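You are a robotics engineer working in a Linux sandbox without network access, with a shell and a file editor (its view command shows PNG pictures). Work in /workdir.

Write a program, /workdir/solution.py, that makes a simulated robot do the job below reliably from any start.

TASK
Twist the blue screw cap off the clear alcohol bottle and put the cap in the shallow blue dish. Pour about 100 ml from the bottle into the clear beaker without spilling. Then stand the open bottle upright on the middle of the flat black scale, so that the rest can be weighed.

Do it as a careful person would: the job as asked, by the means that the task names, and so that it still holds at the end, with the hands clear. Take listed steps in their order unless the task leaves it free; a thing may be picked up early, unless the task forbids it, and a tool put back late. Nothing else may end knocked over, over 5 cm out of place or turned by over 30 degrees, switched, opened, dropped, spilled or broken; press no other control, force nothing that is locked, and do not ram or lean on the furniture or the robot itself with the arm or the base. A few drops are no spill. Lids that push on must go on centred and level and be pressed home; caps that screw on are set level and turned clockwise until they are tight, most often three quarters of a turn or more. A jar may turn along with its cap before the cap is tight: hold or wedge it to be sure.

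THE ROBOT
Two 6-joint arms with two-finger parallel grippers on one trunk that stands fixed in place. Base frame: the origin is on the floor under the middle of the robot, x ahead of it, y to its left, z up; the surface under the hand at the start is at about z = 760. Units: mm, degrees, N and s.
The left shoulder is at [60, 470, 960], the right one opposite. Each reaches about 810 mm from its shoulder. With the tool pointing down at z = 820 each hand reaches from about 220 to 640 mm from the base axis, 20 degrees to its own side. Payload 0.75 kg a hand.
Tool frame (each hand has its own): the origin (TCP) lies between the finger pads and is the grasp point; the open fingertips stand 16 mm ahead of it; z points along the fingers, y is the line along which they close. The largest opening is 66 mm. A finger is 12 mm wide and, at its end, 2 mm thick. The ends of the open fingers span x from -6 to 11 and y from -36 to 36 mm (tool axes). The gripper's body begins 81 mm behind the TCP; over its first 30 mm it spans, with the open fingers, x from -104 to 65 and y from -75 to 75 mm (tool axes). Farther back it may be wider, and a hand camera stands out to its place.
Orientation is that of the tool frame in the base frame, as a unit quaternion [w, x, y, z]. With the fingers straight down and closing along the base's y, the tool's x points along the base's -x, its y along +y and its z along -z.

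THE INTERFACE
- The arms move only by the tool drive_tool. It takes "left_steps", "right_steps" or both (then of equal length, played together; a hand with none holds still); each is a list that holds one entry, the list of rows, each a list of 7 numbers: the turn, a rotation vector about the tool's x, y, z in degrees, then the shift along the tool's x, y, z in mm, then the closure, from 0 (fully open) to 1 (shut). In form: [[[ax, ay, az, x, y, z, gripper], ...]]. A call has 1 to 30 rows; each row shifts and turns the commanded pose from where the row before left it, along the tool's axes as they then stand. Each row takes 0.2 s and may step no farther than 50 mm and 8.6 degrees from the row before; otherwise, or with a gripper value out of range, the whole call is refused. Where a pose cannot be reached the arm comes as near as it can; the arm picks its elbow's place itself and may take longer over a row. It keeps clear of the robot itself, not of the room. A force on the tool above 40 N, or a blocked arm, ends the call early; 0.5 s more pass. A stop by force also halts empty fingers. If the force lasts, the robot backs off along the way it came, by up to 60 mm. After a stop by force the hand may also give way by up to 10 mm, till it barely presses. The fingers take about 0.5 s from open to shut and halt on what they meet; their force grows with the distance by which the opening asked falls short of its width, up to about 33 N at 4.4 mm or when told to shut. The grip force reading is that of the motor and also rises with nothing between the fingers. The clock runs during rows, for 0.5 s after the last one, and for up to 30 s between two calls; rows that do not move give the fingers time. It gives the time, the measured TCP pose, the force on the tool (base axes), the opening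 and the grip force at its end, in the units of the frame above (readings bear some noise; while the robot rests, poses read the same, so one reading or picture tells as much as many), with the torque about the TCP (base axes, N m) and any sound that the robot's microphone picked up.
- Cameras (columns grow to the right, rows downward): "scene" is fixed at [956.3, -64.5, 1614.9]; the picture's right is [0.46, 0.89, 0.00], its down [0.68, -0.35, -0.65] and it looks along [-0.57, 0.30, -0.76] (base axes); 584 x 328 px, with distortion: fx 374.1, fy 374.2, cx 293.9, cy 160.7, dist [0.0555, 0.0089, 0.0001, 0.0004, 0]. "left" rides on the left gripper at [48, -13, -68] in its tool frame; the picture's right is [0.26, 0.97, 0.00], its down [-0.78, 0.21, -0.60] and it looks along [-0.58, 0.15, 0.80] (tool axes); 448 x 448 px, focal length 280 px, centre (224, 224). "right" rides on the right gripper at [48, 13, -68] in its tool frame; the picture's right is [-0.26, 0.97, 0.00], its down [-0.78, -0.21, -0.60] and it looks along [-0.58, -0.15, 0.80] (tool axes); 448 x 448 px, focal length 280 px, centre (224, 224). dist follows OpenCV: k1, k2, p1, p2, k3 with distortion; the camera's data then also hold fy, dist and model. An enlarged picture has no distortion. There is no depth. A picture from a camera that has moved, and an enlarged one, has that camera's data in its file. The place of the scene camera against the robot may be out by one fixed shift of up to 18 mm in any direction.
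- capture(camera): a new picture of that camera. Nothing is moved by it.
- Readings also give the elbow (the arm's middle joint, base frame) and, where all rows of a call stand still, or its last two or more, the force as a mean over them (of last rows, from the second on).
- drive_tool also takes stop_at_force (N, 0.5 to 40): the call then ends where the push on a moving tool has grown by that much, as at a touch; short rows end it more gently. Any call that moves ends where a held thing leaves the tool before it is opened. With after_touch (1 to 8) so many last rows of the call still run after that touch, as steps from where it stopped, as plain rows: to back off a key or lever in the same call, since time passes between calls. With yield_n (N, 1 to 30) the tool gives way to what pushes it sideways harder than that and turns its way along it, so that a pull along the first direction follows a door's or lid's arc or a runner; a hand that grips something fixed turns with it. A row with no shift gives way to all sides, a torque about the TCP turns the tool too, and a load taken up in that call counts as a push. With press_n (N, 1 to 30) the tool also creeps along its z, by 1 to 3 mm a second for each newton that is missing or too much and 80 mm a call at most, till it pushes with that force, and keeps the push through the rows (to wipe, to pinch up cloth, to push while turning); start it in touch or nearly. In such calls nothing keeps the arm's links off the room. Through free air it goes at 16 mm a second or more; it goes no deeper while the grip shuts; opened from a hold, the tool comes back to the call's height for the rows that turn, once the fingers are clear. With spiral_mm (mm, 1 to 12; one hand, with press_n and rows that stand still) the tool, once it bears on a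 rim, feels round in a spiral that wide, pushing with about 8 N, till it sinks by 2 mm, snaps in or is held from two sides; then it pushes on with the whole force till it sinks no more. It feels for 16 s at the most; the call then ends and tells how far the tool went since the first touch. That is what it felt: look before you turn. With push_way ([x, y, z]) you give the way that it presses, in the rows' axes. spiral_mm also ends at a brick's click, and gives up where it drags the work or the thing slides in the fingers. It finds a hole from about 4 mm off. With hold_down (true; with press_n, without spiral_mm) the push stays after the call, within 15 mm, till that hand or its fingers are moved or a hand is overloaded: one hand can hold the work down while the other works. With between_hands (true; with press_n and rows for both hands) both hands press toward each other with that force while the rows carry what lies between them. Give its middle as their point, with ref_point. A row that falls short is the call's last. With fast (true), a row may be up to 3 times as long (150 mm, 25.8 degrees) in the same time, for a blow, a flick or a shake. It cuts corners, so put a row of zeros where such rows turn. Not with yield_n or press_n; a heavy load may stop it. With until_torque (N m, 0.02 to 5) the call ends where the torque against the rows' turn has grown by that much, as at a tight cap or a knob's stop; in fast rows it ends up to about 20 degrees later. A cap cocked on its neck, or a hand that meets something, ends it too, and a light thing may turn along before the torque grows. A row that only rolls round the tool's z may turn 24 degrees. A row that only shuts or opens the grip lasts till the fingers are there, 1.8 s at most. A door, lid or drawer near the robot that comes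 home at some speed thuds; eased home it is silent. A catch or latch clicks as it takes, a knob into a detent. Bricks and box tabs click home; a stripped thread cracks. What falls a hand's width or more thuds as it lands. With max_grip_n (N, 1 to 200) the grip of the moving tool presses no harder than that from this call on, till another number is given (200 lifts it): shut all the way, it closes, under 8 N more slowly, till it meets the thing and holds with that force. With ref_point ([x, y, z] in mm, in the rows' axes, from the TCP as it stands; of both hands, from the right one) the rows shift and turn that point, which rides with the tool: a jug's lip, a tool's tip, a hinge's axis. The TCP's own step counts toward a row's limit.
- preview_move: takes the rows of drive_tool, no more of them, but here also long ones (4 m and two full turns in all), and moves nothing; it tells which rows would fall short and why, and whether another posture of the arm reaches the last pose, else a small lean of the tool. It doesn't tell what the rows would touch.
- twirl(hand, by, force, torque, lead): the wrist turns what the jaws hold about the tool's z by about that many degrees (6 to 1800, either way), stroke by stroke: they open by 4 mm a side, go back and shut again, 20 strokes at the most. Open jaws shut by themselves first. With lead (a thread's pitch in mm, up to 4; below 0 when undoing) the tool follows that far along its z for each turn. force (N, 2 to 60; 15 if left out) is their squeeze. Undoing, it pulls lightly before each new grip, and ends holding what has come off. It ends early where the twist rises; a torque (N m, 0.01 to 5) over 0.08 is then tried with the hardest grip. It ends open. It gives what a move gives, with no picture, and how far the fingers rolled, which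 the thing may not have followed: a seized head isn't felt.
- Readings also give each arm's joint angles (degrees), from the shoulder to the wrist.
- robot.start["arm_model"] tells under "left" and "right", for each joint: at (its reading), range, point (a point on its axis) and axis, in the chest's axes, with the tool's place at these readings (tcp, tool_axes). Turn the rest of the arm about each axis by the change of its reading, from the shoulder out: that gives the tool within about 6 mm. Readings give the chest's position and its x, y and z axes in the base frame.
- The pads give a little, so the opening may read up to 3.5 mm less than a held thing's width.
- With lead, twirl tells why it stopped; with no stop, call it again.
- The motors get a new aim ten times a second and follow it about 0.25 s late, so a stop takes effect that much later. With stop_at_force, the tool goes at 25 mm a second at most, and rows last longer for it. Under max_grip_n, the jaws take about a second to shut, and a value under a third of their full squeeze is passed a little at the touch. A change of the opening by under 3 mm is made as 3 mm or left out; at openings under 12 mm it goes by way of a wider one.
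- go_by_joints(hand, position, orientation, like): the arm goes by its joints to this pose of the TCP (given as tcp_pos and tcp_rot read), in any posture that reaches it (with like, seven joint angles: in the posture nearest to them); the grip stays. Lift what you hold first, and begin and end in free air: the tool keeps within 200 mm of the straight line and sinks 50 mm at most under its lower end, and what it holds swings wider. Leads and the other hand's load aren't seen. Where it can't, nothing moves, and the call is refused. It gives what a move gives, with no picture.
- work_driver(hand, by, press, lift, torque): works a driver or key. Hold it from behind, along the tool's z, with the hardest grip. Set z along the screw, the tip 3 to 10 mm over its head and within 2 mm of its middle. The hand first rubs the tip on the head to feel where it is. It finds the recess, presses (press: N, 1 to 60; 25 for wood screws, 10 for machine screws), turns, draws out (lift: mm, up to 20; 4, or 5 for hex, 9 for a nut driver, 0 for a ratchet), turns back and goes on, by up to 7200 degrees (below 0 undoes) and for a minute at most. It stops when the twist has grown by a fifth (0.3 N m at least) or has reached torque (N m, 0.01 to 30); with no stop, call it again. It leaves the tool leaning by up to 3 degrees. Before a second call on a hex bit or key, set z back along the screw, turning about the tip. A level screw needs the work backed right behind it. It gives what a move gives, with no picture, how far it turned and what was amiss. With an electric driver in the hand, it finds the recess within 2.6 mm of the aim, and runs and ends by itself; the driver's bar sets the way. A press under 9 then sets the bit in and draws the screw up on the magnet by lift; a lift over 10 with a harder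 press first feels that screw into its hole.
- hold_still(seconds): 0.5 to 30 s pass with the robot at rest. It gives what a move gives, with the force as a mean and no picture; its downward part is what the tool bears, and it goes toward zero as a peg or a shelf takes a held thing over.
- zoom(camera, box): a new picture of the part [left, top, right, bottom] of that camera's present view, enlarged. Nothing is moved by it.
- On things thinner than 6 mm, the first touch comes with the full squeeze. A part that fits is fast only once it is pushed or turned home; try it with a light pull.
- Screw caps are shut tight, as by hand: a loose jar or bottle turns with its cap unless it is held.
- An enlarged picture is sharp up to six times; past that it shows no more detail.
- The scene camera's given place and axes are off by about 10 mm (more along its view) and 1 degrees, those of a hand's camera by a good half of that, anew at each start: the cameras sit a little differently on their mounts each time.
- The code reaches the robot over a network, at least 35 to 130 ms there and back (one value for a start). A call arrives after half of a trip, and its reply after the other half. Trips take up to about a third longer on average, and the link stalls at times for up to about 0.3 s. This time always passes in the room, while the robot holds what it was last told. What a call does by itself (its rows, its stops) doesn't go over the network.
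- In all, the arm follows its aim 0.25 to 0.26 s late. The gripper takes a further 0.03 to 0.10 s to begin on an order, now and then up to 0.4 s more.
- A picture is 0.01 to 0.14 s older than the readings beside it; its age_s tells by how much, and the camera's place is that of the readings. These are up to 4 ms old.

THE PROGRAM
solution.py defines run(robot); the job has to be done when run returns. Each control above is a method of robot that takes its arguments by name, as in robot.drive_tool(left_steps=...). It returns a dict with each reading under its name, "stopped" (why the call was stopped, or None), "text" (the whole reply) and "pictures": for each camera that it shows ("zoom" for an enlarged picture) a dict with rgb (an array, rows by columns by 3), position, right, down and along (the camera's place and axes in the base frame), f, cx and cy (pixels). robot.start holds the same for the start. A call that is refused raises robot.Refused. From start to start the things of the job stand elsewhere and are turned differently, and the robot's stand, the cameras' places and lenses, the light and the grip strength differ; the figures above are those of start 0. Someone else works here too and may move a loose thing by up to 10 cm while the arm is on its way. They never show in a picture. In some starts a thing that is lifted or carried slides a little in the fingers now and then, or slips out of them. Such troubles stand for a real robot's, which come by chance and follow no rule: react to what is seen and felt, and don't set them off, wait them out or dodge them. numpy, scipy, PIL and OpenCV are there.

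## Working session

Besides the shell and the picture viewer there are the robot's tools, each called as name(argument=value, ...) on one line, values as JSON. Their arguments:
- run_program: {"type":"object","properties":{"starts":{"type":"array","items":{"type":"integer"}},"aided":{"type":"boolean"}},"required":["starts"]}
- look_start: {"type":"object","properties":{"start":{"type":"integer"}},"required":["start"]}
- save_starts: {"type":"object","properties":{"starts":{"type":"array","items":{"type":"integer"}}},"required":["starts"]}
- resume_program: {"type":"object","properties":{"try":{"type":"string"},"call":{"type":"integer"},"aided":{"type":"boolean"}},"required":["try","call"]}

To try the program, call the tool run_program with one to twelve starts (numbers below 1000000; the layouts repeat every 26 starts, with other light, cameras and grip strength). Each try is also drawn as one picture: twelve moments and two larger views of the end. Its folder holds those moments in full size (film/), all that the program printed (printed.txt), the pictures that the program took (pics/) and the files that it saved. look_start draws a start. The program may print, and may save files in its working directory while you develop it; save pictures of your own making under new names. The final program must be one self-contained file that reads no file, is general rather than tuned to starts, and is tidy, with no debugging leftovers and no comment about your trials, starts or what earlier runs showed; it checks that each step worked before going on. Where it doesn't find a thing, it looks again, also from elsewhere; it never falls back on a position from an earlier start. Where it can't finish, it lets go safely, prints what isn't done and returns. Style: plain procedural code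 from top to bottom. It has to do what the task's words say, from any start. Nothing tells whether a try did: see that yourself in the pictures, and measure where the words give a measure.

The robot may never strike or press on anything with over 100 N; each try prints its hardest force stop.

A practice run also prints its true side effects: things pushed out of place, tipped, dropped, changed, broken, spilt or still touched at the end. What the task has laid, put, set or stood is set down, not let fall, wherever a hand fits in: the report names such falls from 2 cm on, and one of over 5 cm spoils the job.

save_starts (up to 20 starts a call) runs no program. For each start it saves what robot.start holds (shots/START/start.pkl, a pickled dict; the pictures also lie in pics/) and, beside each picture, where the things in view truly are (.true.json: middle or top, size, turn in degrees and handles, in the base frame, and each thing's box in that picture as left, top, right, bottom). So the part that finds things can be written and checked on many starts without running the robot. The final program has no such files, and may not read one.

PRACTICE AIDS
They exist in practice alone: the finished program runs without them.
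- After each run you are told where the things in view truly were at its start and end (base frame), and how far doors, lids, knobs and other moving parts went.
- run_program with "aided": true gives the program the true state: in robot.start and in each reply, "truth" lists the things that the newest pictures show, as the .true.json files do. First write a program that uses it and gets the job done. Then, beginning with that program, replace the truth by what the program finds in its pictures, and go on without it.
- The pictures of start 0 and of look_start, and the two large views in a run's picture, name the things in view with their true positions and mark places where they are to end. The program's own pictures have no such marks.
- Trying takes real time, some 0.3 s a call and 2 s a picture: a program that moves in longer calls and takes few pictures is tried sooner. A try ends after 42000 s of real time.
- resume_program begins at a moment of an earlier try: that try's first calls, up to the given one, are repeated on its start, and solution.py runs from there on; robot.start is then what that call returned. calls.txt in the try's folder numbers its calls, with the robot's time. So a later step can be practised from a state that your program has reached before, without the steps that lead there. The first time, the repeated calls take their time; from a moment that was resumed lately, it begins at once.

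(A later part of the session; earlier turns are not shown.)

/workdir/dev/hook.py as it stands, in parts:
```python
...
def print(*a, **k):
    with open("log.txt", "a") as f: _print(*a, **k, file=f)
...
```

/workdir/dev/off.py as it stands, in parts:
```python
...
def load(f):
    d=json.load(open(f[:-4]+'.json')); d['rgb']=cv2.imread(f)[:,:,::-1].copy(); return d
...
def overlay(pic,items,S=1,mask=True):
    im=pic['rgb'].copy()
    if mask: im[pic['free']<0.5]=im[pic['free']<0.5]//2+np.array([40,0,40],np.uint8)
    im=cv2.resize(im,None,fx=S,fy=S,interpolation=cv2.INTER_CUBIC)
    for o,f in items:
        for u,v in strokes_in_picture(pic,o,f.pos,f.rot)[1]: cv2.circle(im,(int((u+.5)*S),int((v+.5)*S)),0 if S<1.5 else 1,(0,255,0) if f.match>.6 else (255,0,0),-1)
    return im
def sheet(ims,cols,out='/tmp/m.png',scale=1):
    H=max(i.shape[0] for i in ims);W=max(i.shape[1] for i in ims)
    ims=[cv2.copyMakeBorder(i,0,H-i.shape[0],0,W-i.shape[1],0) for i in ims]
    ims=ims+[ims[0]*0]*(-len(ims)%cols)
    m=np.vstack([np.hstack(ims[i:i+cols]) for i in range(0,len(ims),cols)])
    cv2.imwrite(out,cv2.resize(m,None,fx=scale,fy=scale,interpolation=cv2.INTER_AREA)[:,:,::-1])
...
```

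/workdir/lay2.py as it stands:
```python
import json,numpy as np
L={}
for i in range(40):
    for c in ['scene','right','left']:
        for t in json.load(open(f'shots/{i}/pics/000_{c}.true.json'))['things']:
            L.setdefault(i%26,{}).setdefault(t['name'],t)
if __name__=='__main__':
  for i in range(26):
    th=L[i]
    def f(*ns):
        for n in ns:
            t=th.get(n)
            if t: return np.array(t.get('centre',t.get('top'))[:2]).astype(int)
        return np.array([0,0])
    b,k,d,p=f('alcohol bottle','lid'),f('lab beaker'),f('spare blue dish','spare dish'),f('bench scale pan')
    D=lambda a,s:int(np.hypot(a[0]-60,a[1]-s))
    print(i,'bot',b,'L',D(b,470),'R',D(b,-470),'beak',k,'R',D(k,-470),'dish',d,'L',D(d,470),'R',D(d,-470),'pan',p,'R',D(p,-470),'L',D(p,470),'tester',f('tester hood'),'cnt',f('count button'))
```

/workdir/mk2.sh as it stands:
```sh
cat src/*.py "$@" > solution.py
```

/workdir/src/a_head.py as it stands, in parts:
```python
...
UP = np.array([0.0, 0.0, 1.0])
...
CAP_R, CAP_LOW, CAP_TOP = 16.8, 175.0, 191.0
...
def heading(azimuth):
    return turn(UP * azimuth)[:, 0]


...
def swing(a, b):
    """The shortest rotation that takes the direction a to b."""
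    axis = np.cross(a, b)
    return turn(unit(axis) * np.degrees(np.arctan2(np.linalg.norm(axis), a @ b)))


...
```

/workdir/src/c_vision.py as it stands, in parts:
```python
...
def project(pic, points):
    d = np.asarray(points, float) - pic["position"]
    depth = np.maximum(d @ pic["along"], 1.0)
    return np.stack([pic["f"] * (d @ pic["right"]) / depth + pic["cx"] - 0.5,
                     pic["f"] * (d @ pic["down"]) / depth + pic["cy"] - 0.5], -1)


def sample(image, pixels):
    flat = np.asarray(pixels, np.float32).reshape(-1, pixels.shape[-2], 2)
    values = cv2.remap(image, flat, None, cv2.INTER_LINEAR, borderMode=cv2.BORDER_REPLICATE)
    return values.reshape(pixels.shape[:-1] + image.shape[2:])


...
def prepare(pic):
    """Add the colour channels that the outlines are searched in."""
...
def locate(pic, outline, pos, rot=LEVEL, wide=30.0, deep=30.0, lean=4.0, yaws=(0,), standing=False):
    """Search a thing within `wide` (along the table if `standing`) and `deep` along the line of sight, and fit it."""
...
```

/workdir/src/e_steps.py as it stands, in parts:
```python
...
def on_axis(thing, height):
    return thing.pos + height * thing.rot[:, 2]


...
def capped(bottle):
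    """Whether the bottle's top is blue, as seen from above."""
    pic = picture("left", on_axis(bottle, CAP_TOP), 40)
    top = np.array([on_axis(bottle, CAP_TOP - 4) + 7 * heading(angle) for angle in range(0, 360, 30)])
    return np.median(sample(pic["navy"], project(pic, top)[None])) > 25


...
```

```bash
cd /workdir; cat > /tmp/t.py <<'E'
exec(open('/workdir/dev/off.py').read())
import re
ims=[]
for s in (8,9,12,19):
    d=f'runs/033_start{s}'
    for l in open(d+'/log.txt'):
        m=re.match(r'#(\d+) see \d+ see_held_bottle (\w+) m=(\S+) pos=\[(.*?)\].*lean=\[(.*?)\]',l)
        if m:
            n=int(m[1]); f=glob.glob(f'{d}/pics/{n:03d}_*.png')[0]; pic=prepare(load(f))
            lean=np.array(m[5].split(),float)/57.3; z=np.r_[lean,np.sqrt(1-lean@lean)]
            o=globals()[m[2]+'_outline']
            b=locate(pic,o,np.array(m[4].split(),float),swing(UP,z),20,15,3)
            top = np.array([on_axis(b, CAP_TOP - 4) + 7 * heading(angle) for angle in range(0, 360, 30)])
            c=locate(pic,cap_outline,b.pos,b.rot,6,5,.05)
            print(s,n,m[2],m[3],f"{b.match:.2f} capmatch {c.match:.2f} navy",np.median(sample(pic["navy"], project(pic, top)[None])).round(0))
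            if s in (8,19): ims.append(overlay(pic,[(o,b)]))
sheet(ims,7,scale=.55)
E
python3 /tmp/t.py
```

```text
Traceback (most recent call last):
  File "/tmp/t.py", line 9, in <module>
    n=int(m[1]); f=glob.glob(f'{d}/pics/{n:03d}_*.png')[0]; pic=prepare(load(f))
                   ~~~~~~~~~~~~~~~~~~~~~~~~~~~~~~~~~~~~^^^
IndexError: list index out of range
```

View /tmp/m.png

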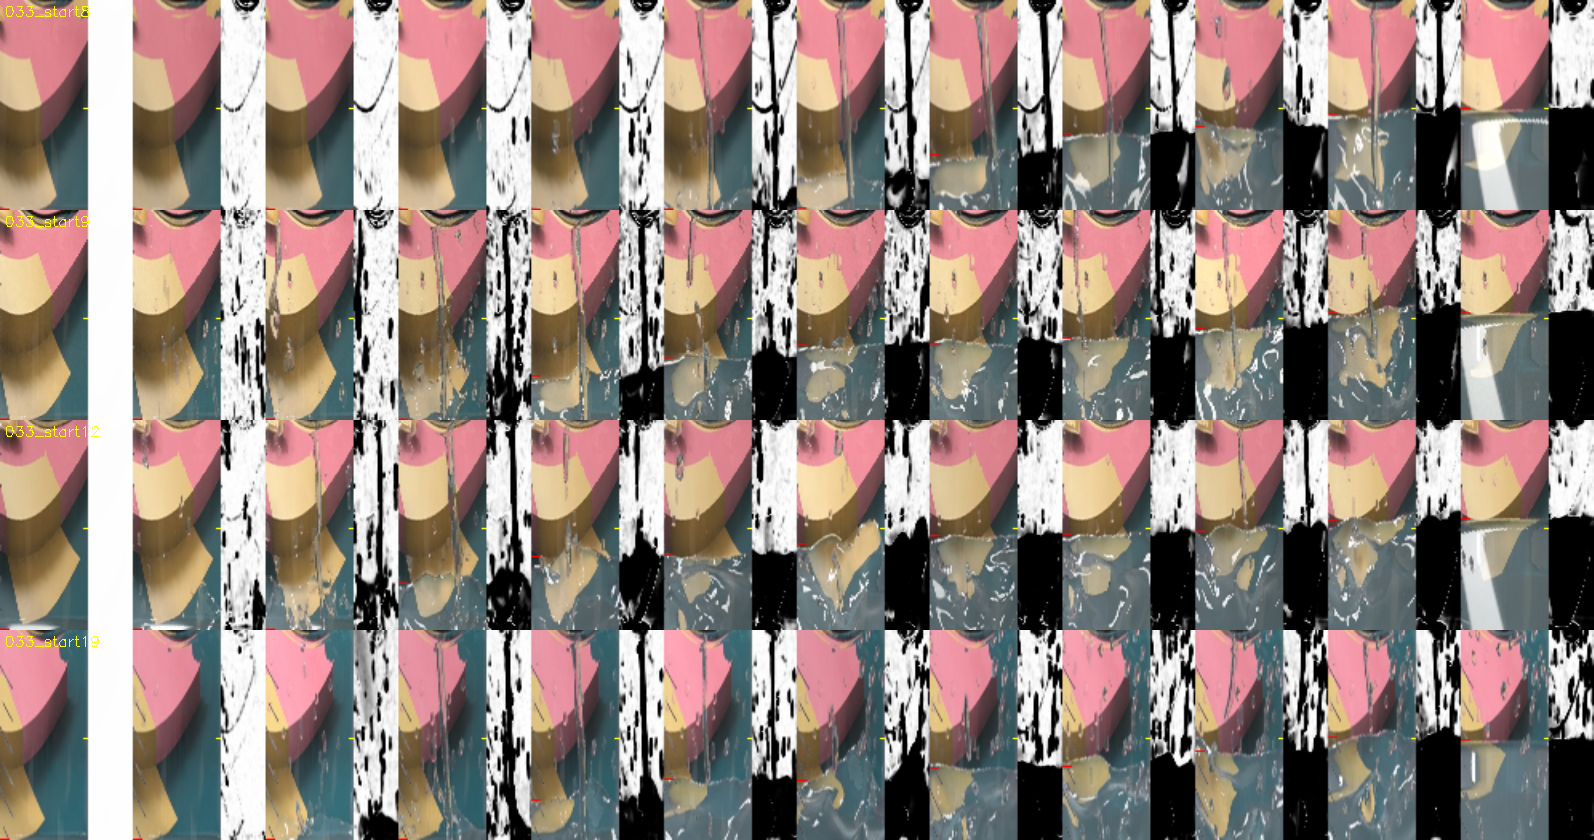

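```bash
cd /workdir; ls runs/033_start8/pics | grep png | tr '\n' ' '; ls runs/033_start8 | tr '\n' ' '; grep see_held runs/033_start8/log.txt
```

```text
000_left.png 000_right.png 000_scene.png 002_right.png 004_left.png 006_zoom.png 007_zoom.png 008_zoom.png 009_zoom.png 010_zoom.png 011_zoom.png 013_zoom.png 014_zoom.png 015_zoom.png 016_zoom.png 018_zoom.png 019_zoom.png 020_zoom.png 022_zoom.png 023_zoom.png 024_zoom.png 025_zoom.png 026_zoom.png 027_zoom.png 029_zoom.png 031_zoom.png 032_zoom.png 033_zoom.png 034_zoom.png 036_zoom.png 037_zoom.png 038_zoom.png 041_zoom.png 043_zoom.png 046_left.png 048_left.png 053_left.png 063_right.png 066_right.png 069_right.png 073_right.png 084_zoom.png 086_left.png 090_left.png 095_left.png 114_zoom.png 117_left.png 119_left.png 122_left.png 131_zoom.png 132_zoom.png 134_zoom.png 136_zoom.png 139_zoom.png 141_zoom.png 143_zoom.png 144_zoom.png 148_zoom.png 150_zoom.png 152_zoom.png 154_zoom.png 156_zoom.png 158_zoom.png 160_zoom.png 162_zoom.png 164_zoom.png 167_zoom.png 169_zoom.png 171_zoom.png 173_zoom.png 175_zoom.png 177_zoom.png 181_zoom.png 187_zoom.png 188_zoom.png 191_zoom.png 194_zoom.png 195_zoom.png 207_zoom.png 208_zoom.png 209_zoom.png calls.txt display.jpg film film.png fit_01_finger.jpg fit_02_finger.jpg fit_03_bottle.jpg fit_04_bottle.jpg fit_05_bottle.jpg fit_06_dish.jpg fit_07_dish.jpg fit_08_dish.jpg fit_09_beaker.jpg fit_10_beaker.jpg fit_11_beaker.jpg fit_12_beaker.jpg fit_13_scale.jpg fit_14_scale.jpg fit_15_bottle.jpg fit_16_cap.jpg fit_17_cap.jpg fit_18_cap.jpg fit_19_bottle.jpg fit_20_bottle.jpg fit_21_bottle.jpg fit_22_bottle.jpg fit_23_bottle.jpg fit_24_cap.jpg fit_25_cap.jpg fit_26_cap.jpg fit_27_dish.jpg fit_28_dish.jpg fit_29_dish.jpg fit_30_dish.jpg fit_31_dish.jpg fit_32_beaker.jpg fit_33_beaker.jpg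 fit_34_open.jpg fit_35_open.jpg fit_36_open.jpg fit_37_beaker.jpg fit_38_scale.jpg fit_39_open.jpg fit_40_open.jpg fit_41_scale.jpg fit_42_open.jpg fit_43_scale.jpg fit_44_open.jpg log.txt pics printed.txt solution.py state_000_survey.pkl state_036_lift_bottle.pkl state_051_hand_over.pkl state_069_unscrew.pkl state_093_place_cap.pkl state_110_pour.pkl state_158_stand_on_scale.pkl walls.pkl #71 see 23 see_held_bottle bottle m=0.68 pos=[314  60 844] d=[9.1 7.6 1.9] lean=[-2.3 -0.3]
#116 see 34 see_held_bottle open m=0.62 pos=[397   4 813] d=[-16.1  -1.2  -5.7] lean=[34.4 -6.6]
#118 see 35 see_held_bottle open m=0.58 pos=[446   3 809] d=[-2.1 -0.8 -1. ] lean=[37.6 -7.4]
#120 see 36 see_held_bottle open m=0.56 pos=[434   5 813] d=[-1.3 -0.6  0.4] lean=[42.4 -8. ]
#161 see 39 see_held_bottle open m=0.54 pos=[467  43 822] d=[14.3  6.7  9. ] lean=[-3.8 -2.4]
#164 see 40 see_held_bottle open m=0.56 pos=[451  38 814] d=[ 0.2  0.7 -0.1] lean=[-1.1 -1.4]
#168 see 42 see_held_bottle open m=0.58 pos=[452  40 792] d=[0.8 1.2 0.7] lean=[-0.9 -1.7]
```

```bash
cd /workdir; cat >> dev/off.py <<'E'
def pic_of(d,call):
    calls=[int(l.split()[0]) for l in open(d+'/calls.txt') if l.split()[-1] in('capture','zoom')]
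    files=[f for f in sorted(glob.glob(d+'/pics/*.png')) if not os.path.basename(f).startswith('000')]
    return load(files[calls.index(call)])
E
sed -i "s|n=int(m\[1\]); f=glob.glob(f'{d}/pics/{n:03d}_\*.png')\[0\]; pic=prepare(load(f))|n=int(m[1]); pic=prepare(pic_of(d,n))|" /tmp/t.py; python3 /tmp/t.py
```

```text
8 71 bottle 0.68 0.68 capmatch 0.96 navy 32.0
8 116 open 0.62 0.57 capmatch 0.16 navy -2.0
8 118 open 0.58 0.58 capmatch 0.14 navy -2.0
8 120 open 0.56 0.55 capmatch 0.11 navy -2.0
8 161 open 0.54 0.56 capmatch 0.36 navy 2.0
8 164 open 0.56 0.56 capmatch 0.34 navy 3.0
8 168 open 0.58 0.58 capmatch 0.33 navy 3.0
9 66 bottle 0.68 0.68 capmatch 0.90 navy 31.0
9 109 open 0.74 0.57 capmatch 0.17 navy -3.0
9 111 open 0.56 0.56 capmatch 0.10 navy -3.0
9 113 open 0.53 0.56 capmatch 0.10 navy -2.0
9 158 open 0.58 0.58 capmatch 0.33 navy 3.0
9 161 open 0.59 0.58 capmatch 0.34 navy 3.0
9 164 open 0.62 0.62 capmatch 0.36 navy 3.0
12 70 bottle 0.66 0.66 capmatch 0.90 navy 33.0
12 112 open 0.74 0.55 capmatch 0.19 navy -2.0
12 114 open 0.53 0.52 capmatch 0.11 navy -2.0
12 116 open 0.55 0.55 capmatch 0.11 navy -2.0
12 162 open 0.53 0.55 capmatch 0.34 navy 4.0
12 164 open 0.55 0.56 capmatch 0.33 navy 4.0
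12 167 open 0.55 0.55 capmatch 0.34 navy 4.0
19 71 bottle 0.66 0.69 capmatch 0.89 navy 35.0
19 114 open 0.63 0.49 capmatch 0.14 navy -0.0
19 116 open 0.53 0.52 capmatch 0.14 navy -0.0
19 118 open 0.52 0.53 capmatch 0.16 navy 0.0
19 162 open 0.52 0.52 capmatch 0.37 navy 6.0
19 165 open 0.55 0.54 capmatch 0.30 navy 5.0
19 168 open 0.56 0.56 capmatch 0.36 navy 6.0
```

View /tmp/m.png

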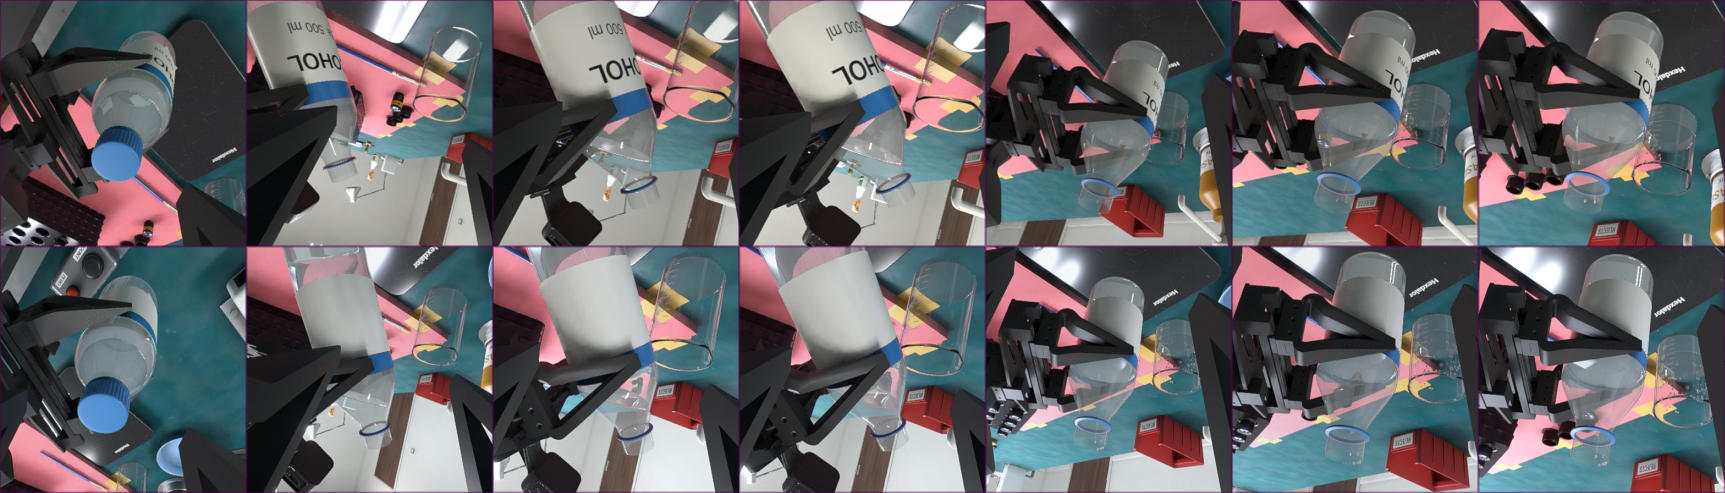

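```bash
cd /workdir; sed -i 's/project(pic, top)\[None\])) > 25/project(pic, top)[None])) > 18/' src/e_steps.py; sh mk2.sh dev/hook.py; python3 -c "import solution"; cat > sm.sh <<'E'
#!/bin/sh
# usage: sm.sh runNumber : one summary line per start
for d in $(ls -d runs/$1_start* | sort -V); do echo "== $d $(grep -E 'MISHAP|About|Done|Not done|^[a-z_]+: |TEXT' $d/log.txt | cut -c1-200 | tr '\n' ';') vol $(grep ' vol ' $d/log.txt | awk '$4>0{printf "%s ",$4}')"; done
E
chmod +x sm.sh
```

```text
(no output)
```

run_program(starts=[100,101,102,103,104,105,106,107,108,109,110,111], aided=true)

```text
start 100: the program ran to its end; ended at 227 s after 194 calls; force stops 0; side effects: none; picture: runs/034_start100/film.png
truly, at the start (base frame, mm): alcohol bottle middle [386.0, 121.0, 854.0], turned 68.0 degrees; spare dish top [568.0, 20.0, 764.0], turned -90.0 degrees; lab beaker middle [548.0, -118.0, 807.0], turned -90.0 degrees; bench scale pan top [391.0, -70.0, 778.0], turned -90.0 degrees; lid middle [386.0, 121.0, 943.0], turned 68.0 degrees; test button middle [430.0, 285.0, 828.0], slid to -0.0 (shut 0.0, open 4.0); count button middle [253.0, 148.0, 810.0], slid to -0.0 (shut 0.0, open 6.0); bench scale tare button middle [287.0, -125.0, 779.0], slid to -0.0 (shut 0.0, open 2.0); tester hood middle [536.0, 340.0, 862.0], turned to -0.0 degrees (shut 0.0, open 100.0); bench scale middle [373.0, -70.0, 769.0], turned -90.0 degrees; tester power switch middle [430.0, 400.0, 825.0], turned to 0.0 degrees (shut 0.0, open 24.0); lens cleaning brush middle [500.0, -225.0, 776.0], turned 2.0 degrees; greased lens barrel middle [442.0, -420.0, 872.0], turned -136.0 degrees; greased lens barrel middle [487.0, -410.0, 872.0], turned 154.0 degrees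; greased lens barrel middle [452.0, -464.0, 872.0], turned -128.0 degrees; alcohol pump middle [704.0, 80.0, 918.0], slid to -0.0 (shut 0.0, open 13.0)
truly, at the end (base frame, mm): alcohol bottle middle [393.0, -71.0, 872.0], turned 44.0 degrees; spare dish top [568.0, 20.0, 764.0], turned -90.0 degrees; lab beaker middle [548.0, -118.0, 807.0], turned -90.0 degrees; greased lens barrel middle [452.0, -464.0, 872.0], turned -128.0 degrees; greased lens barrel middle [442.0, -420.0, 872.0], turned -136.0 degrees; greased lens barrel middle [462.0, -508.0, 872.0], turned -8.0 degrees; top blister tray middle [412.0, -497.0, 862.0], turned -77.0 degrees; greased lens barrel middle [497.0, -454.0, 872.0], turned -67.0 degrees; greased lens barrel middle [487.0, -410.0, 872.0], turned 154.0 degrees; stacked blister tray middle [412.0, -497.0, 842.0], turned -77.0 degrees; stacked blister tray middle [412.0, -497.0, 822.0], turned -77.0 degrees; tester power switch middle [430.0, 400.0, 825.0], turned to 0.0 degrees (shut 0.0, open 24.0); tester hood middle [536.0, 340.0, 862.0], turned to -0.0 degrees (shut 0.0, open 100.0); stacked blister tray middle [412.0, -497.0, 802.0], turned -77.0 degrees; stacked blister tray middle [412.0, -497.0, 782.0], turned -77.0 degrees; test button middle [430.0, 285.0, 828.0], slid to -0.0 (shut 0.0, open 4.0)
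truly, parts that move: test button slides from 0 (shut) to 4 (open) mm: -0 at the start, -0 to -0 on the way, -0 at the end; count button slides from 0 (shut) to 6 (open) mm: -0 at the start, -0 to -0 on the way, -0 at the end; bench scale tare button slides from 0 (shut) to 2 (open) mm: -0 at the start, -0 to -0 on the way, -0 at the end; tester hood turns from 0 (shut) to 100 (open) degrees: -0 at the start, -0 to -0 on the way, -0 at the end; tester power switch turns from 0 (shut) to 24 (open) degrees: 0 at the start, 0 to 0 on the way, 0 at the end; alcohol pump slides from 0 (shut) to 13 (open) mm: -0 at the start, -0 to -0 on the way, -0 at the end; zero button slides from 0 (shut) to 4 (open) mm: -0 at the start, -0 to -0 on the way, -0 at the end; grease pump slides from 0 (shut) to 13 (open) mm: -0 at the start, -0 to -0 on the way, -0 at the end
MISHAP hand_over 53
MISHAP hand_over 62

start 101: the program ran to its end; ended at 186 s after 152 calls; force stops 0; side effects: bottle tipped; bottle was dropped, not set down; picture: runs/034_start101/film.png
truly, at the start (base frame, mm): alcohol bottle middle [403.0, 154.0, 854.0], turned -6.0 degrees; spare dish top [535.0, 70.0, 764.0], turned 115.0 degrees; lab beaker middle [504.0, -140.0, 807.0], turned 95.0 degrees; bench scale pan top [319.0, -70.0, 778.0], turned -90.0 degrees; lid middle [403.0, 154.0, 943.0], turned -6.0 degrees; test button middle [430.0, 285.0, 828.0], slid to -0.0 (shut 0.0, open 4.0); bench scale tare button middle [215.0, -125.0, 779.0], slid to -0.0 (shut 0.0, open 2.0); bench scale middle [301.0, -70.0, 769.0], turned -90.0 degrees; count button middle [253.0, 148.0, 810.0], slid to -0.0 (shut 0.0, open 6.0); tester hood middle [536.0, 340.0, 862.0], turned to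 -0.0 degrees (shut 0.0, open 100.0); tester power switch middle [430.0, 400.0, 825.0], turned to 0.0 degrees (shut 0.0, open 24.0); lens cleaning brush middle [500.0, -225.0, 776.0], turned 2.0 degrees; greased lens barrel middle [442.0, -420.0, 872.0], turned -136.0 degrees; spare blue dish middle [535.0, 70.0, 772.0], turned 115.0 degrees; greased lens barrel middle [487.0, -410.0, 872.0], turned 155.0 degrees; alcohol pump middle [704.0, 80.0, 918.0], slid to -0.0 (shut 0.0, open 13.0)
truly, at the end (base frame, mm): alcohol bottle middle [401.0, -469.0, 1090.0], turned -87.0 degrees; spare dish top [535.0, 70.0, 764.0], turned 115.0 degrees; lab beaker middle [504.0, -140.0, 807.0], turned 95.0 degrees; bench scale pan top [318.0, -102.0, 778.0], turned -95.0 degrees; lid middle [402.0, -465.0, 1182.0], turned -179.0 degrees; greased lens barrel middle [452.0, -464.0, 872.0], turned -128.0 degrees; greased lens barrel middle [442.0, -420.0, 872.0], turned -136.0 degrees; greased lens barrel middle [462.0, -508.0, 872.0], turned -8.0 degrees; top blister tray middle [412.0, -496.0, 862.0], turned -77.0 degrees; greased lens barrel middle [497.0, -454.0, 872.0], turned -67.0 degrees; greased lens barrel middle [487.0, -410.0, 872.0], turned 155.0 degrees; greased lens barrel middle [507.0, -498.0, 872.0], turned -133.0 degrees; stacked blister tray middle [412.0, -496.0, 842.0], turned -77.0 degrees; stacked blister tray middle [412.0, -496.0, 822.0], turned -77.0 degrees; count button middle [253.0, 148.0, 810.0], slid to -0.0 (shut 0.0, open 6.0); stacked blister tray middle [412.0, -496.0, 802.0], turned -77.0 degrees
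truly, parts that move: test button slides from 0 (shut) to 4 (open) mm: -0 at the start, -0 to -0 on the way, -0 at the end; bench scale tare button slides from 0 (shut) to 2 (open) mm: -0 at the start, -0 to -0 on the way, -0 at the end; count button slides from 0 (shut) to 6 (open) mm: -0 at the start, -0 to -0 on the way, -0 at the end; tester hood turns from 0 (shut) to 100 (open) degrees: -0 at the start, -0 to -0 on the way, -0 at the end; tester power switch turns from 0 (shut) to 24 (open) degrees: 0 at the start, 0 to 0 on the way, 0 at the end; alcohol pump slides from 0 (shut) to 13 (open) mm: -0 at the start, -0 to -0 on the way, -0 at the end; zero button slides from 0 (shut) to 4 (open) mm: -0 at the start, -0 to -0 on the way, -0 at the end; grease pump slides from 0 (shut) to 13 (open) mm: -0 at the start, -0 to -0 on the way, -0 at the end
MISHAP unscrew 86
MISHAP unscrew 109
MISHAP unscrew 124
MISHAP unscrew 137

start 102: the program ran to its end; ended at 132 s after 96 calls; force stops 0; side effects: none; picture: runs/034_start102/film.png
truly, at the start (base frame, mm): alcohol bottle middle [379.0, 171.0, 854.0], turned -24.0 degrees; spare dish top [564.0, 49.0, 764.0], turned -21.0 degrees; lab beaker middle [548.0, -128.0, 807.0], turned 164.0 degrees; bench scale pan top [362.0, -70.0, 778.0], turned -90.0 degrees; lid middle [379.0, 171.0, 943.0], turned -24.0 degrees; count button middle [303.0, 148.0, 810.0], slid to -0.0 (shut 0.0, open 6.0); zero button middle [303.0, 108.0, 808.0], slid to -0.0 (shut 0.0, open 4.0); bench scale tare button middle [258.0, -125.0, 779.0], slid to -0.0 (shut 0.0, open 2.0); bench scale middle [344.0, -70.0, 769.0], turned -90.0 degrees; test button middle [480.0, 285.0, 828.0], slid to -0.0 (shut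 0.0, open 4.0); tester hood middle [586.0, 340.0, 862.0], turned to -0.0 degrees (shut 0.0, open 100.0); spare blue dish middle [564.0, 49.0, 772.0], turned -21.0 degrees; lens cleaning brush middle [550.0, -225.0, 776.0], turned 2.0 degrees
truly, at the end (base frame, mm): alcohol bottle middle [379.0, 171.0, 854.0], turned -24.0 degrees; spare dish top [564.0, 49.0, 764.0], turned -21.0 degrees; lab beaker middle [548.0, -128.0, 807.0], turned 164.0 degrees; bench scale pan top [362.0, -70.0, 778.0], turned -90.0 degrees; lid middle [379.0, 171.0, 943.0], turned -24.0 degrees; count button middle [303.0, 148.0, 810.0], slid to -0.0 (shut 0.0, open 6.0); zero button middle [303.0, 108.0, 808.0], slid to -0.0 (shut 0.0, open 4.0); test button middle [480.0, 285.0, 828.0], slid to -0.0 (shut 0.0, open 4.0); top blister tray middle [462.0, -497.0, 862.0], turned -77.0 degrees; greased lens barrel middle [502.0, -464.0, 872.0], turned -128.0 degrees; greased lens barrel middle [492.0, -420.0, 872.0], turned -136.0 degrees; greased lens barrel middle [512.0, -508.0, 872.0], turned -8.0 degrees; stacked blister tray middle [462.0, -497.0, 842.0], turned -77.0 degrees; greased lens barrel middle [522.0, -552.0, 872.0], turned -137.0 degrees; greased lens barrel middle [547.0, -454.0, 872.0], turned -67.0 degrees; greased lens barrel middle [537.0, -410.0, 872.0], turned 154.0 degrees
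truly, parts that move: count button slides from 0 (shut) to 6 (open) mm: -0 at the start, -0 to -0 on the way, -0 at the end; zero button slides from 0 (shut) to 4 (open) mm: -0 at the start, -0 to -0 on the way, -0 at the end; bench scale tare button slides from 0 (shut) to 2 (open) mm: -0 at the start, -0 to -0 on the way, -0 at the end; test button slides from 0 (shut) to 4 (open) mm: -0 at the start, -0 to -0 on the way, -0 at the end; tester hood turns from 0 (shut) to 100 (open) degrees: -0 at the start, -0 to -0 on the way, -0 at the end
MISHAP hand_over 53
MISHAP hand_over 62
MISHAP hand_over 71
MISHAP hand_over 80

start 103: the program ran to its end; ended at 225 s after 174 calls; force stops 8, the hardest at 42 N; side effects: bottle is still touched; picture: runs/034_start103/film.png
truly, at the start (base frame, mm): alcohol bottle middle [371.0, 143.0, 854.0], turned -43.0 degrees; spare dish top [601.0, 70.0, 764.0], turned -90.0 degrees; lab beaker middle [581.0, -68.0, 807.0], turned -90.0 degrees; bench scale pan top [424.0, -20.0, 778.0], turned -90.0 degrees; lid middle [371.0, 143.0, 943.0], turned -43.0 degrees; test button middle [430.0, 335.0, 828.0], slid to -0.0 (shut 0.0, open 4.0); bench scale tare button middle [320.0, -75.0, 779.0], slid to -0.0 (shut 0.0, open 2.0); bench scale middle [406.0, -20.0, 769.0], turned -90.0 degrees; tester hood middle [536.0, 390.0, 862.0], turned to -0.0 degrees (shut 0.0, open 100.0); tester power switch middle [430.0, 450.0, 825.0], turned to 0.0 degrees (shut 0.0, open 24.0); lens cleaning brush middle [500.0, -175.0, 776.0], turned 2.0 degrees; alcohol pump middle [704.0, 130.0, 918.0], slid to -0.0 (shut 0.0, open 13.0); greased lens barrel middle [442.0, -370.0, 872.0], turned -136.0 degrees;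 greased lens barrel middle [487.0, -360.0, 872.0], turned 155.0 degrees; spare blue dish middle [601.0, 70.0, 772.0], turned -90.0 degrees; grease pump middle [701.0, -30.0, 938.0], slid to -0.0 (shut 0.0, open 13.0)
truly, at the end (base frame, mm): alcohol bottle middle [424.0, 6.0, 872.0], turned -78.0 degrees; spare dish top [601.0, 70.0, 764.0], turned -90.0 degrees; lab beaker middle [581.0, -68.0, 807.0], turned -90.0 degrees; bench scale pan top [424.0, -20.0, 778.0], turned -90.0 degrees; lid middle [353.0, 98.0, 768.0], turned 78.0 degrees; bench scale middle [406.0, -20.0, 769.0], turned -90.0 degrees; bench scale tare button middle [320.0, -75.0, 779.0], slid to -0.0 (shut 0.0, open 2.0); spare blue dish middle [601.0, 70.0, 772.0], turned -90.0 degrees; test button middle [430.0, 335.0, 828.0], slid to -0.0 (shut 0.0, open 4.0); lens cleaning brush middle [500.0, -175.0, 776.0], turned 2.0 degrees; grease pump middle [701.0, -30.0, 938.0], slid to -0.0 (shut 0.0, open 13.0); alcohol pump middle [704.0, 130.0, 918.0], slid to -0.0 (shut 0.0, open 13.0); grease dispenser middle [730.0, -30.0, 833.0], turned -90.0 degrees; tester hood middle [536.0, 390.0, 862.0], turned to -0.0 degrees (shut 0.0, open 100.0); sample lens barrel middle [585.0, -250.0, 790.0], turned -90.0 degrees; alcohol dispenser middle [730.0, 130.0, 823.0], turned -90.0 degrees
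truly, parts that move: test button slides from 0 (shut) to 4 (open) mm: -0 at the start, -0 to -0 on the way, -0 at the end; bench scale tare button slides from 0 (shut) to 2 (open) mm: -0 at the start, -0 to -0 on the way, -0 at the end; tester hood turns from 0 (shut) to 100 (open) degrees: -0 at the start, -0 to -0 on the way, -0 at the end; tester power switch turns from 0 (shut) to 24 (open) degrees: 0 at the start, 0 to 0 on the way, 0 at the end; alcohol pump slides from 0 (shut) to 13 (open) mm: -0 at the start, -0 to -0 on the way, -0 at the end; grease pump slides from 0 (shut) to 13 (open) mm: -0 at the start, -0 to -0 on the way, -0 at the end; count button slides from 0 (shut) to 6 (open) mm: -0 at the start, -0 to -0 on the way, -0 at the end; zero button slides from 0 (shut) to 4 (open) mm: -0 at the start, -0 to -0 on the way, -0 at the end
MISHAP unscrew 90
MISHAP pick_up_cap 108
MISHAP pick_up_cap 125
MISHAP pick_up_cap 143
MISHAP pick_up_cap 161
MISHAP back_off 164
MISHAP back_off 166
MISHAP let_go 167
MISHAP let_go 174

start 104: the program ran to its end; ended at 197 s after 192 calls; force stops 0; side effects: none; picture: runs/034_start104/film.png
truly, at the start (base frame, mm): alcohol bottle middle [525.0, 174.0, 854.0], turned -119.0 degrees; spare dish top [569.0, 20.0, 764.0], turned -90.0 degrees; lab beaker middle [549.0, -118.0, 807.0], turned -90.0 degrees; bench scale pan top [392.0, -70.0, 778.0], turned -90.0 degrees; lid middle [525.0, 174.0, 943.0], turned -119.0 degrees; count button middle [253.0, 148.0, 810.0], slid to -0.0 (shut 0.0, open 6.0); zero button middle [253.0, 108.0, 808.0], slid to -0.0 (shut 0.0, open 4.0); test button middle [430.0, 285.0, 828.0], slid to -0.0 (shut 0.0, open 4.0); bench scale tare button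 middle [288.0, -125.0, 779.0], slid to -0.0 (shut 0.0, open 2.0); bench scale middle [374.0, -70.0, 769.0], turned -90.0 degrees; tester hood middle [536.0, 340.0, 862.0], turned to -0.0 degrees (shut 0.0, open 100.0); tester power switch middle [430.0, 400.0, 825.0], turned to 0.0 degrees (shut 0.0, open 24.0); spare blue dish middle [569.0, 20.0, 772.0], turned -90.0 degrees; alcohol pump middle [704.0, 80.0, 918.0], slid to -0.0 (shut 0.0, open 13.0); lens cleaning brush middle [500.0, -225.0, 776.0], turned 2.0 degrees; greased lens barrel middle [442.0, -420.0, 872.0], turned -136.0 degrees
truly, at the end (base frame, mm): alcohol bottle middle [414.0, -50.0, 872.0], turned -161.0 degrees; spare dish top [569.0, 20.0, 764.0], turned -90.0 degrees; lab beaker middle [549.0, -118.0, 807.0], turned -90.0 degrees; greased lens barrel middle [452.0, -464.0, 872.0], turned -128.0 degrees; greased lens barrel middle [442.0, -420.0, 872.0], turned -136.0 degrees; greased lens barrel middle [462.0, -508.0, 872.0], turned -8.0 degrees; top blister tray middle [412.0, -496.0, 862.0], turned -77.0 degrees; greased lens barrel middle [497.0, -454.0, 872.0], turned -67.0 degrees; greased lens barrel middle [487.0, -410.0, 872.0], turned 155.0 degrees; greased lens barrel middle [472.0, -552.0, 872.0], turned -137.0 degrees; greased lens barrel middle [507.0, -498.0, 872.0], turned -133.0 degrees; stacked blister tray middle [412.0, -496.0, 842.0], turned -77.0 degrees; greased lens barrel middle [517.0, -542.0, 872.0], turned 8.0 degrees; stacked blister tray middle [412.0, -496.0, 822.0], turned -77.0 degrees; stacked blister tray middle [412.0, -496.0, 802.0], turned -77.0 degrees; stacked blister tray middle [412.0, -496.0, 782.0], turned -77.0 degrees
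truly, parts that move: count button slides from 0 (shut) to 6 (open) mm: -0 at the start, -0 to -0 on the way, -0 at the end; zero button slides from 0 (shut) to 4 (open) mm: -0 at the start, -0 to -0 on the way, -0 at the end; test button slides from 0 (shut) to 4 (open) mm: -0 at the start, -0 to -0 on the way, -0 at the end; bench scale tare button slides from 0 (shut) to 2 (open) mm: -0 at the start, -0 to -0 on the way, -0 at the end; tester hood turns from 0 (shut) to 100 (open) degrees: -0 at the start, -0 to -0 on the way, -0 at the end; tester power switch turns from 0 (shut) to 24 (open) degrees: 0 at the start, 0 to 0 on the way, 0 at the end; alcohol pump slides from 0 (shut) to 13 (open) mm: -0 at the start, -0 to -0 on the way, -0 at the end; grease pump slides from 0 (shut) to 13 (open) mm: -0 at the start, -0 to -0 on the way, -0 at the end
MISHAP unscrew 89
MISHAP pick_up_cap 109
MISHAP pick_up_cap 133
MISHAP pick_up_cap 156
MISHAP pick_up_cap 179

start 105: the program ran to its end; ended at 234 s after 202 calls; force stops 0; side effects: none; picture: runs/034_start105/film.png
truly, at the start (base frame, mm): alcohol bottle middle [362.0, 189.0, 854.0], turned -80.0 degrees; spare dish top [553.0, 20.0, 764.0], turned -90.0 degrees; lab beaker middle [533.0, -118.0, 807.0], turned -90.0 degrees; bench scale pan top [376.0, -70.0, 778.0], turned -90.0 degrees; lid middle [362.0, 189.0, 943.0], turned -80.0 degrees; test button middle [430.0, 285.0, 828.0], slid to -0.0 (shut 0.0, open 4.0); bench scale tare button middle [272.0, -125.0, 779.0], slid to -0.0 (shut 0.0, open 2.0); bench scale middle [358.0, -70.0, 769.0], turned -90.0 degrees; count button middle [253.0, 148.0, 810.0], slid to -0.0 (shut 0.0, open 6.0); tester hood middle [536.0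, 340.0, 862.0], turned to -0.0 degrees (shut 0.0, open 100.0); tester power switch middle [430.0, 400.0, 825.0], turned to 0.0 degrees (shut 0.0, open 24.0); zero button middle [253.0, 108.0, 808.0], slid to -0.0 (shut 0.0, open 4.0); lens cleaning brush middle [500.0, -225.0, 776.0], turned 2.0 degrees; greased lens barrel middle [442.0, -420.0, 872.0], turned -136.0 degrees; spare blue dish middle [553.0, 20.0, 772.0], turned -90.0 degrees; greased lens barrel middle [487.0, -410.0, 872.0], turned 154.0 degrees
truly, at the end (base frame, mm): alcohol bottle middle [374.0, -69.0, 872.0], turned -109.0 degrees; spare dish top [553.0, 20.0, 764.0], turned -90.0 degrees; lab beaker middle [533.0, -118.0, 807.0], turned -90.0 degrees; greased lens barrel middle [452.0, -464.0, 872.0], turned -128.0 degrees; greased lens barrel middle [442.0, -420.0, 872.0], turned -136.0 degrees; greased lens barrel middle [462.0, -508.0, 872.0], turned -8.0 degrees; top blister tray middle [412.0, -497.0, 862.0], turned -77.0 degrees; greased lens barrel middle [497.0, -454.0, 872.0], turned -67.0 degrees; greased lens barrel middle [487.0, -410.0, 872.0], turned 154.0 degrees; greased lens barrel middle [472.0, -552.0, 872.0], turned -137.0 degrees; greased lens barrel middle [507.0, -498.0, 872.0], turned -133.0 degrees; stacked blister tray middle [412.0, -497.0, 842.0], turned -77.0 degrees; greased lens barrel middle [517.0, -542.0, 872.0], turned 8.0 degrees; stacked blister tray middle [412.0, -497.0, 822.0], turned -77.0 degrees; tester power switch middle [430.0, 400.0, 825.0], turned to 0.0 degrees (shut 0.0, open 24.0); stacked blister tray middle [412.0, -497.0, 802.0], turned -77.0 degrees
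truly, parts that move: test button slides from 0 (shut) to 4 (open) mm: -0 at the start, -0 to -0 on the way, -0 at the end; bench scale tare button slides from 0 (shut) to 2 (open) mm: -0 at the start, -0 to -0 on the way, -0 at the end; count button slides from 0 (shut) to 6 (open) mm: -0 at the start, -0 to -0 on the way, -0 at the end; tester hood turns from 0 (shut) to 100 (open) degrees: -0 at the start, -0 to -0 on the way, -0 at the end; tester power switch turns from 0 (shut) to 24 (open) degrees: 0 at the start, 0 to 0 on the way, 0 at the end; zero button slides from 0 (shut) to 4 (open) mm: -0 at the start, -0 to -0 on the way, -0 at the end; alcohol pump slides from 0 (shut) to 13 (open) mm: -0 at the start, -0 to -0 on the way, -0 at the end; grease pump slides from 0 (shut) to 13 (open) mm: -0 at the start, -0 to -0 on the way, -0 at the end
MISHAP unscrew 89

start 106: the program ran to its end; ended at 210 s after 182 calls; force stops 0; side effects: none; picture: runs/034_start106/film.png
truly, at the start (base frame, mm): alcohol bottle middle [530.0, 127.0, 854.0], turned 66.0 degrees; spare dish top [571.0, -30.0, 764.0], turned -90.0 degrees; lab beaker middle [551.0, -168.0, 807.0], turned -90.0 degrees; bench scale pan top [394.0, -120.0, 778.0], turned -90.0 degrees; lid middle [530.0, 127.0, 943.0], turned 66.0 degrees; count button middle [253.0, 98.0, 810.0], slid to -0.0 (shut 0.0, open 6.0); test button middle [430.0, 235.0, 828.0], slid to -0.0 (shut 0.0, open 4.0); zero button middle [253.0, 58.0, 808.0], slid to -0.0 (shut 0.0, open 4.0); bench scale tare button middle [290.0, -175.0, 779.0], slid to -0.0 (shut 0.0, open 2.0); bench scale middle [376.0, -120.0, 769.0], turned -90.0 degrees; tester hood middle [536.0, 290.0, 862.0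], turned to -0.0 degrees (shut 0.0, open 100.0); tester power switch middle [430.0, 350.0, 825.0], turned to 0.0 degrees (shut 0.0, open 24.0); lens cleaning brush middle [500.0, -275.0, 776.0], turned 2.0 degrees; grease pump middle [701.0, -130.0, 938.0], slid to -0.0 (shut 0.0, open 13.0); spare blue dish middle [571.0, -30.0, 772.0], turned -90.0 degrees; alcohol pump middle [704.0, 30.0, 918.0], slid to -0.0 (shut 0.0, open 13.0)
truly, at the end (base frame, mm): alcohol bottle middle [399.0, -119.0, 872.0], turned 24.0 degrees; spare dish top [571.0, -30.0, 764.0], turned -90.0 degrees; lab beaker middle [551.0, -168.0, 807.0], turned -90.0 degrees; tester power switch middle [430.0, 350.0, 825.0], turned to 0.0 degrees (shut 0.0, open 24.0); tester hood middle [536.0, 290.0, 862.0], turned to -0.0 degrees (shut 0.0, open 100.0); test button middle [430.0, 235.0, 828.0], slid to -0.0 (shut 0.0, open 4.0); lens cleaning brush middle [500.0, -275.0, 776.0], turned 2.0 degrees
truly, parts that move: count button slides from 0 (shut) to 6 (open) mm: -0 at the start, -0 to -0 on the way, -0 at the end; test button slides from 0 (shut) to 4 (open) mm: -0 at the start, -0 to -0 on the way, -0 at the end; zero button slides from 0 (shut) to 4 (open) mm: -0 at the start, -0 to -0 on the way, -0 at the end; bench scale tare button slides from 0 (shut) to 2 (open) mm: -0 at the start, -0 to -0 on the way, -0 at the end; tester hood turns from 0 (shut) to 100 (open) degrees: -0 at the start, -0 to -0 on the way, -0 at the end; tester power switch turns from 0 (shut) to 24 (open) degrees: 0 at the start, 0 to 0 on the way, 0 at the end; grease pump slides from 0 (shut) to 13 (open) mm: -0 at the start, -0 to -0 on the way, -0 at the end; alcohol pump slides from 0 (shut) to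 13 (open) mm: -0 at the start, -0 to -0 on the way, -0 at the end

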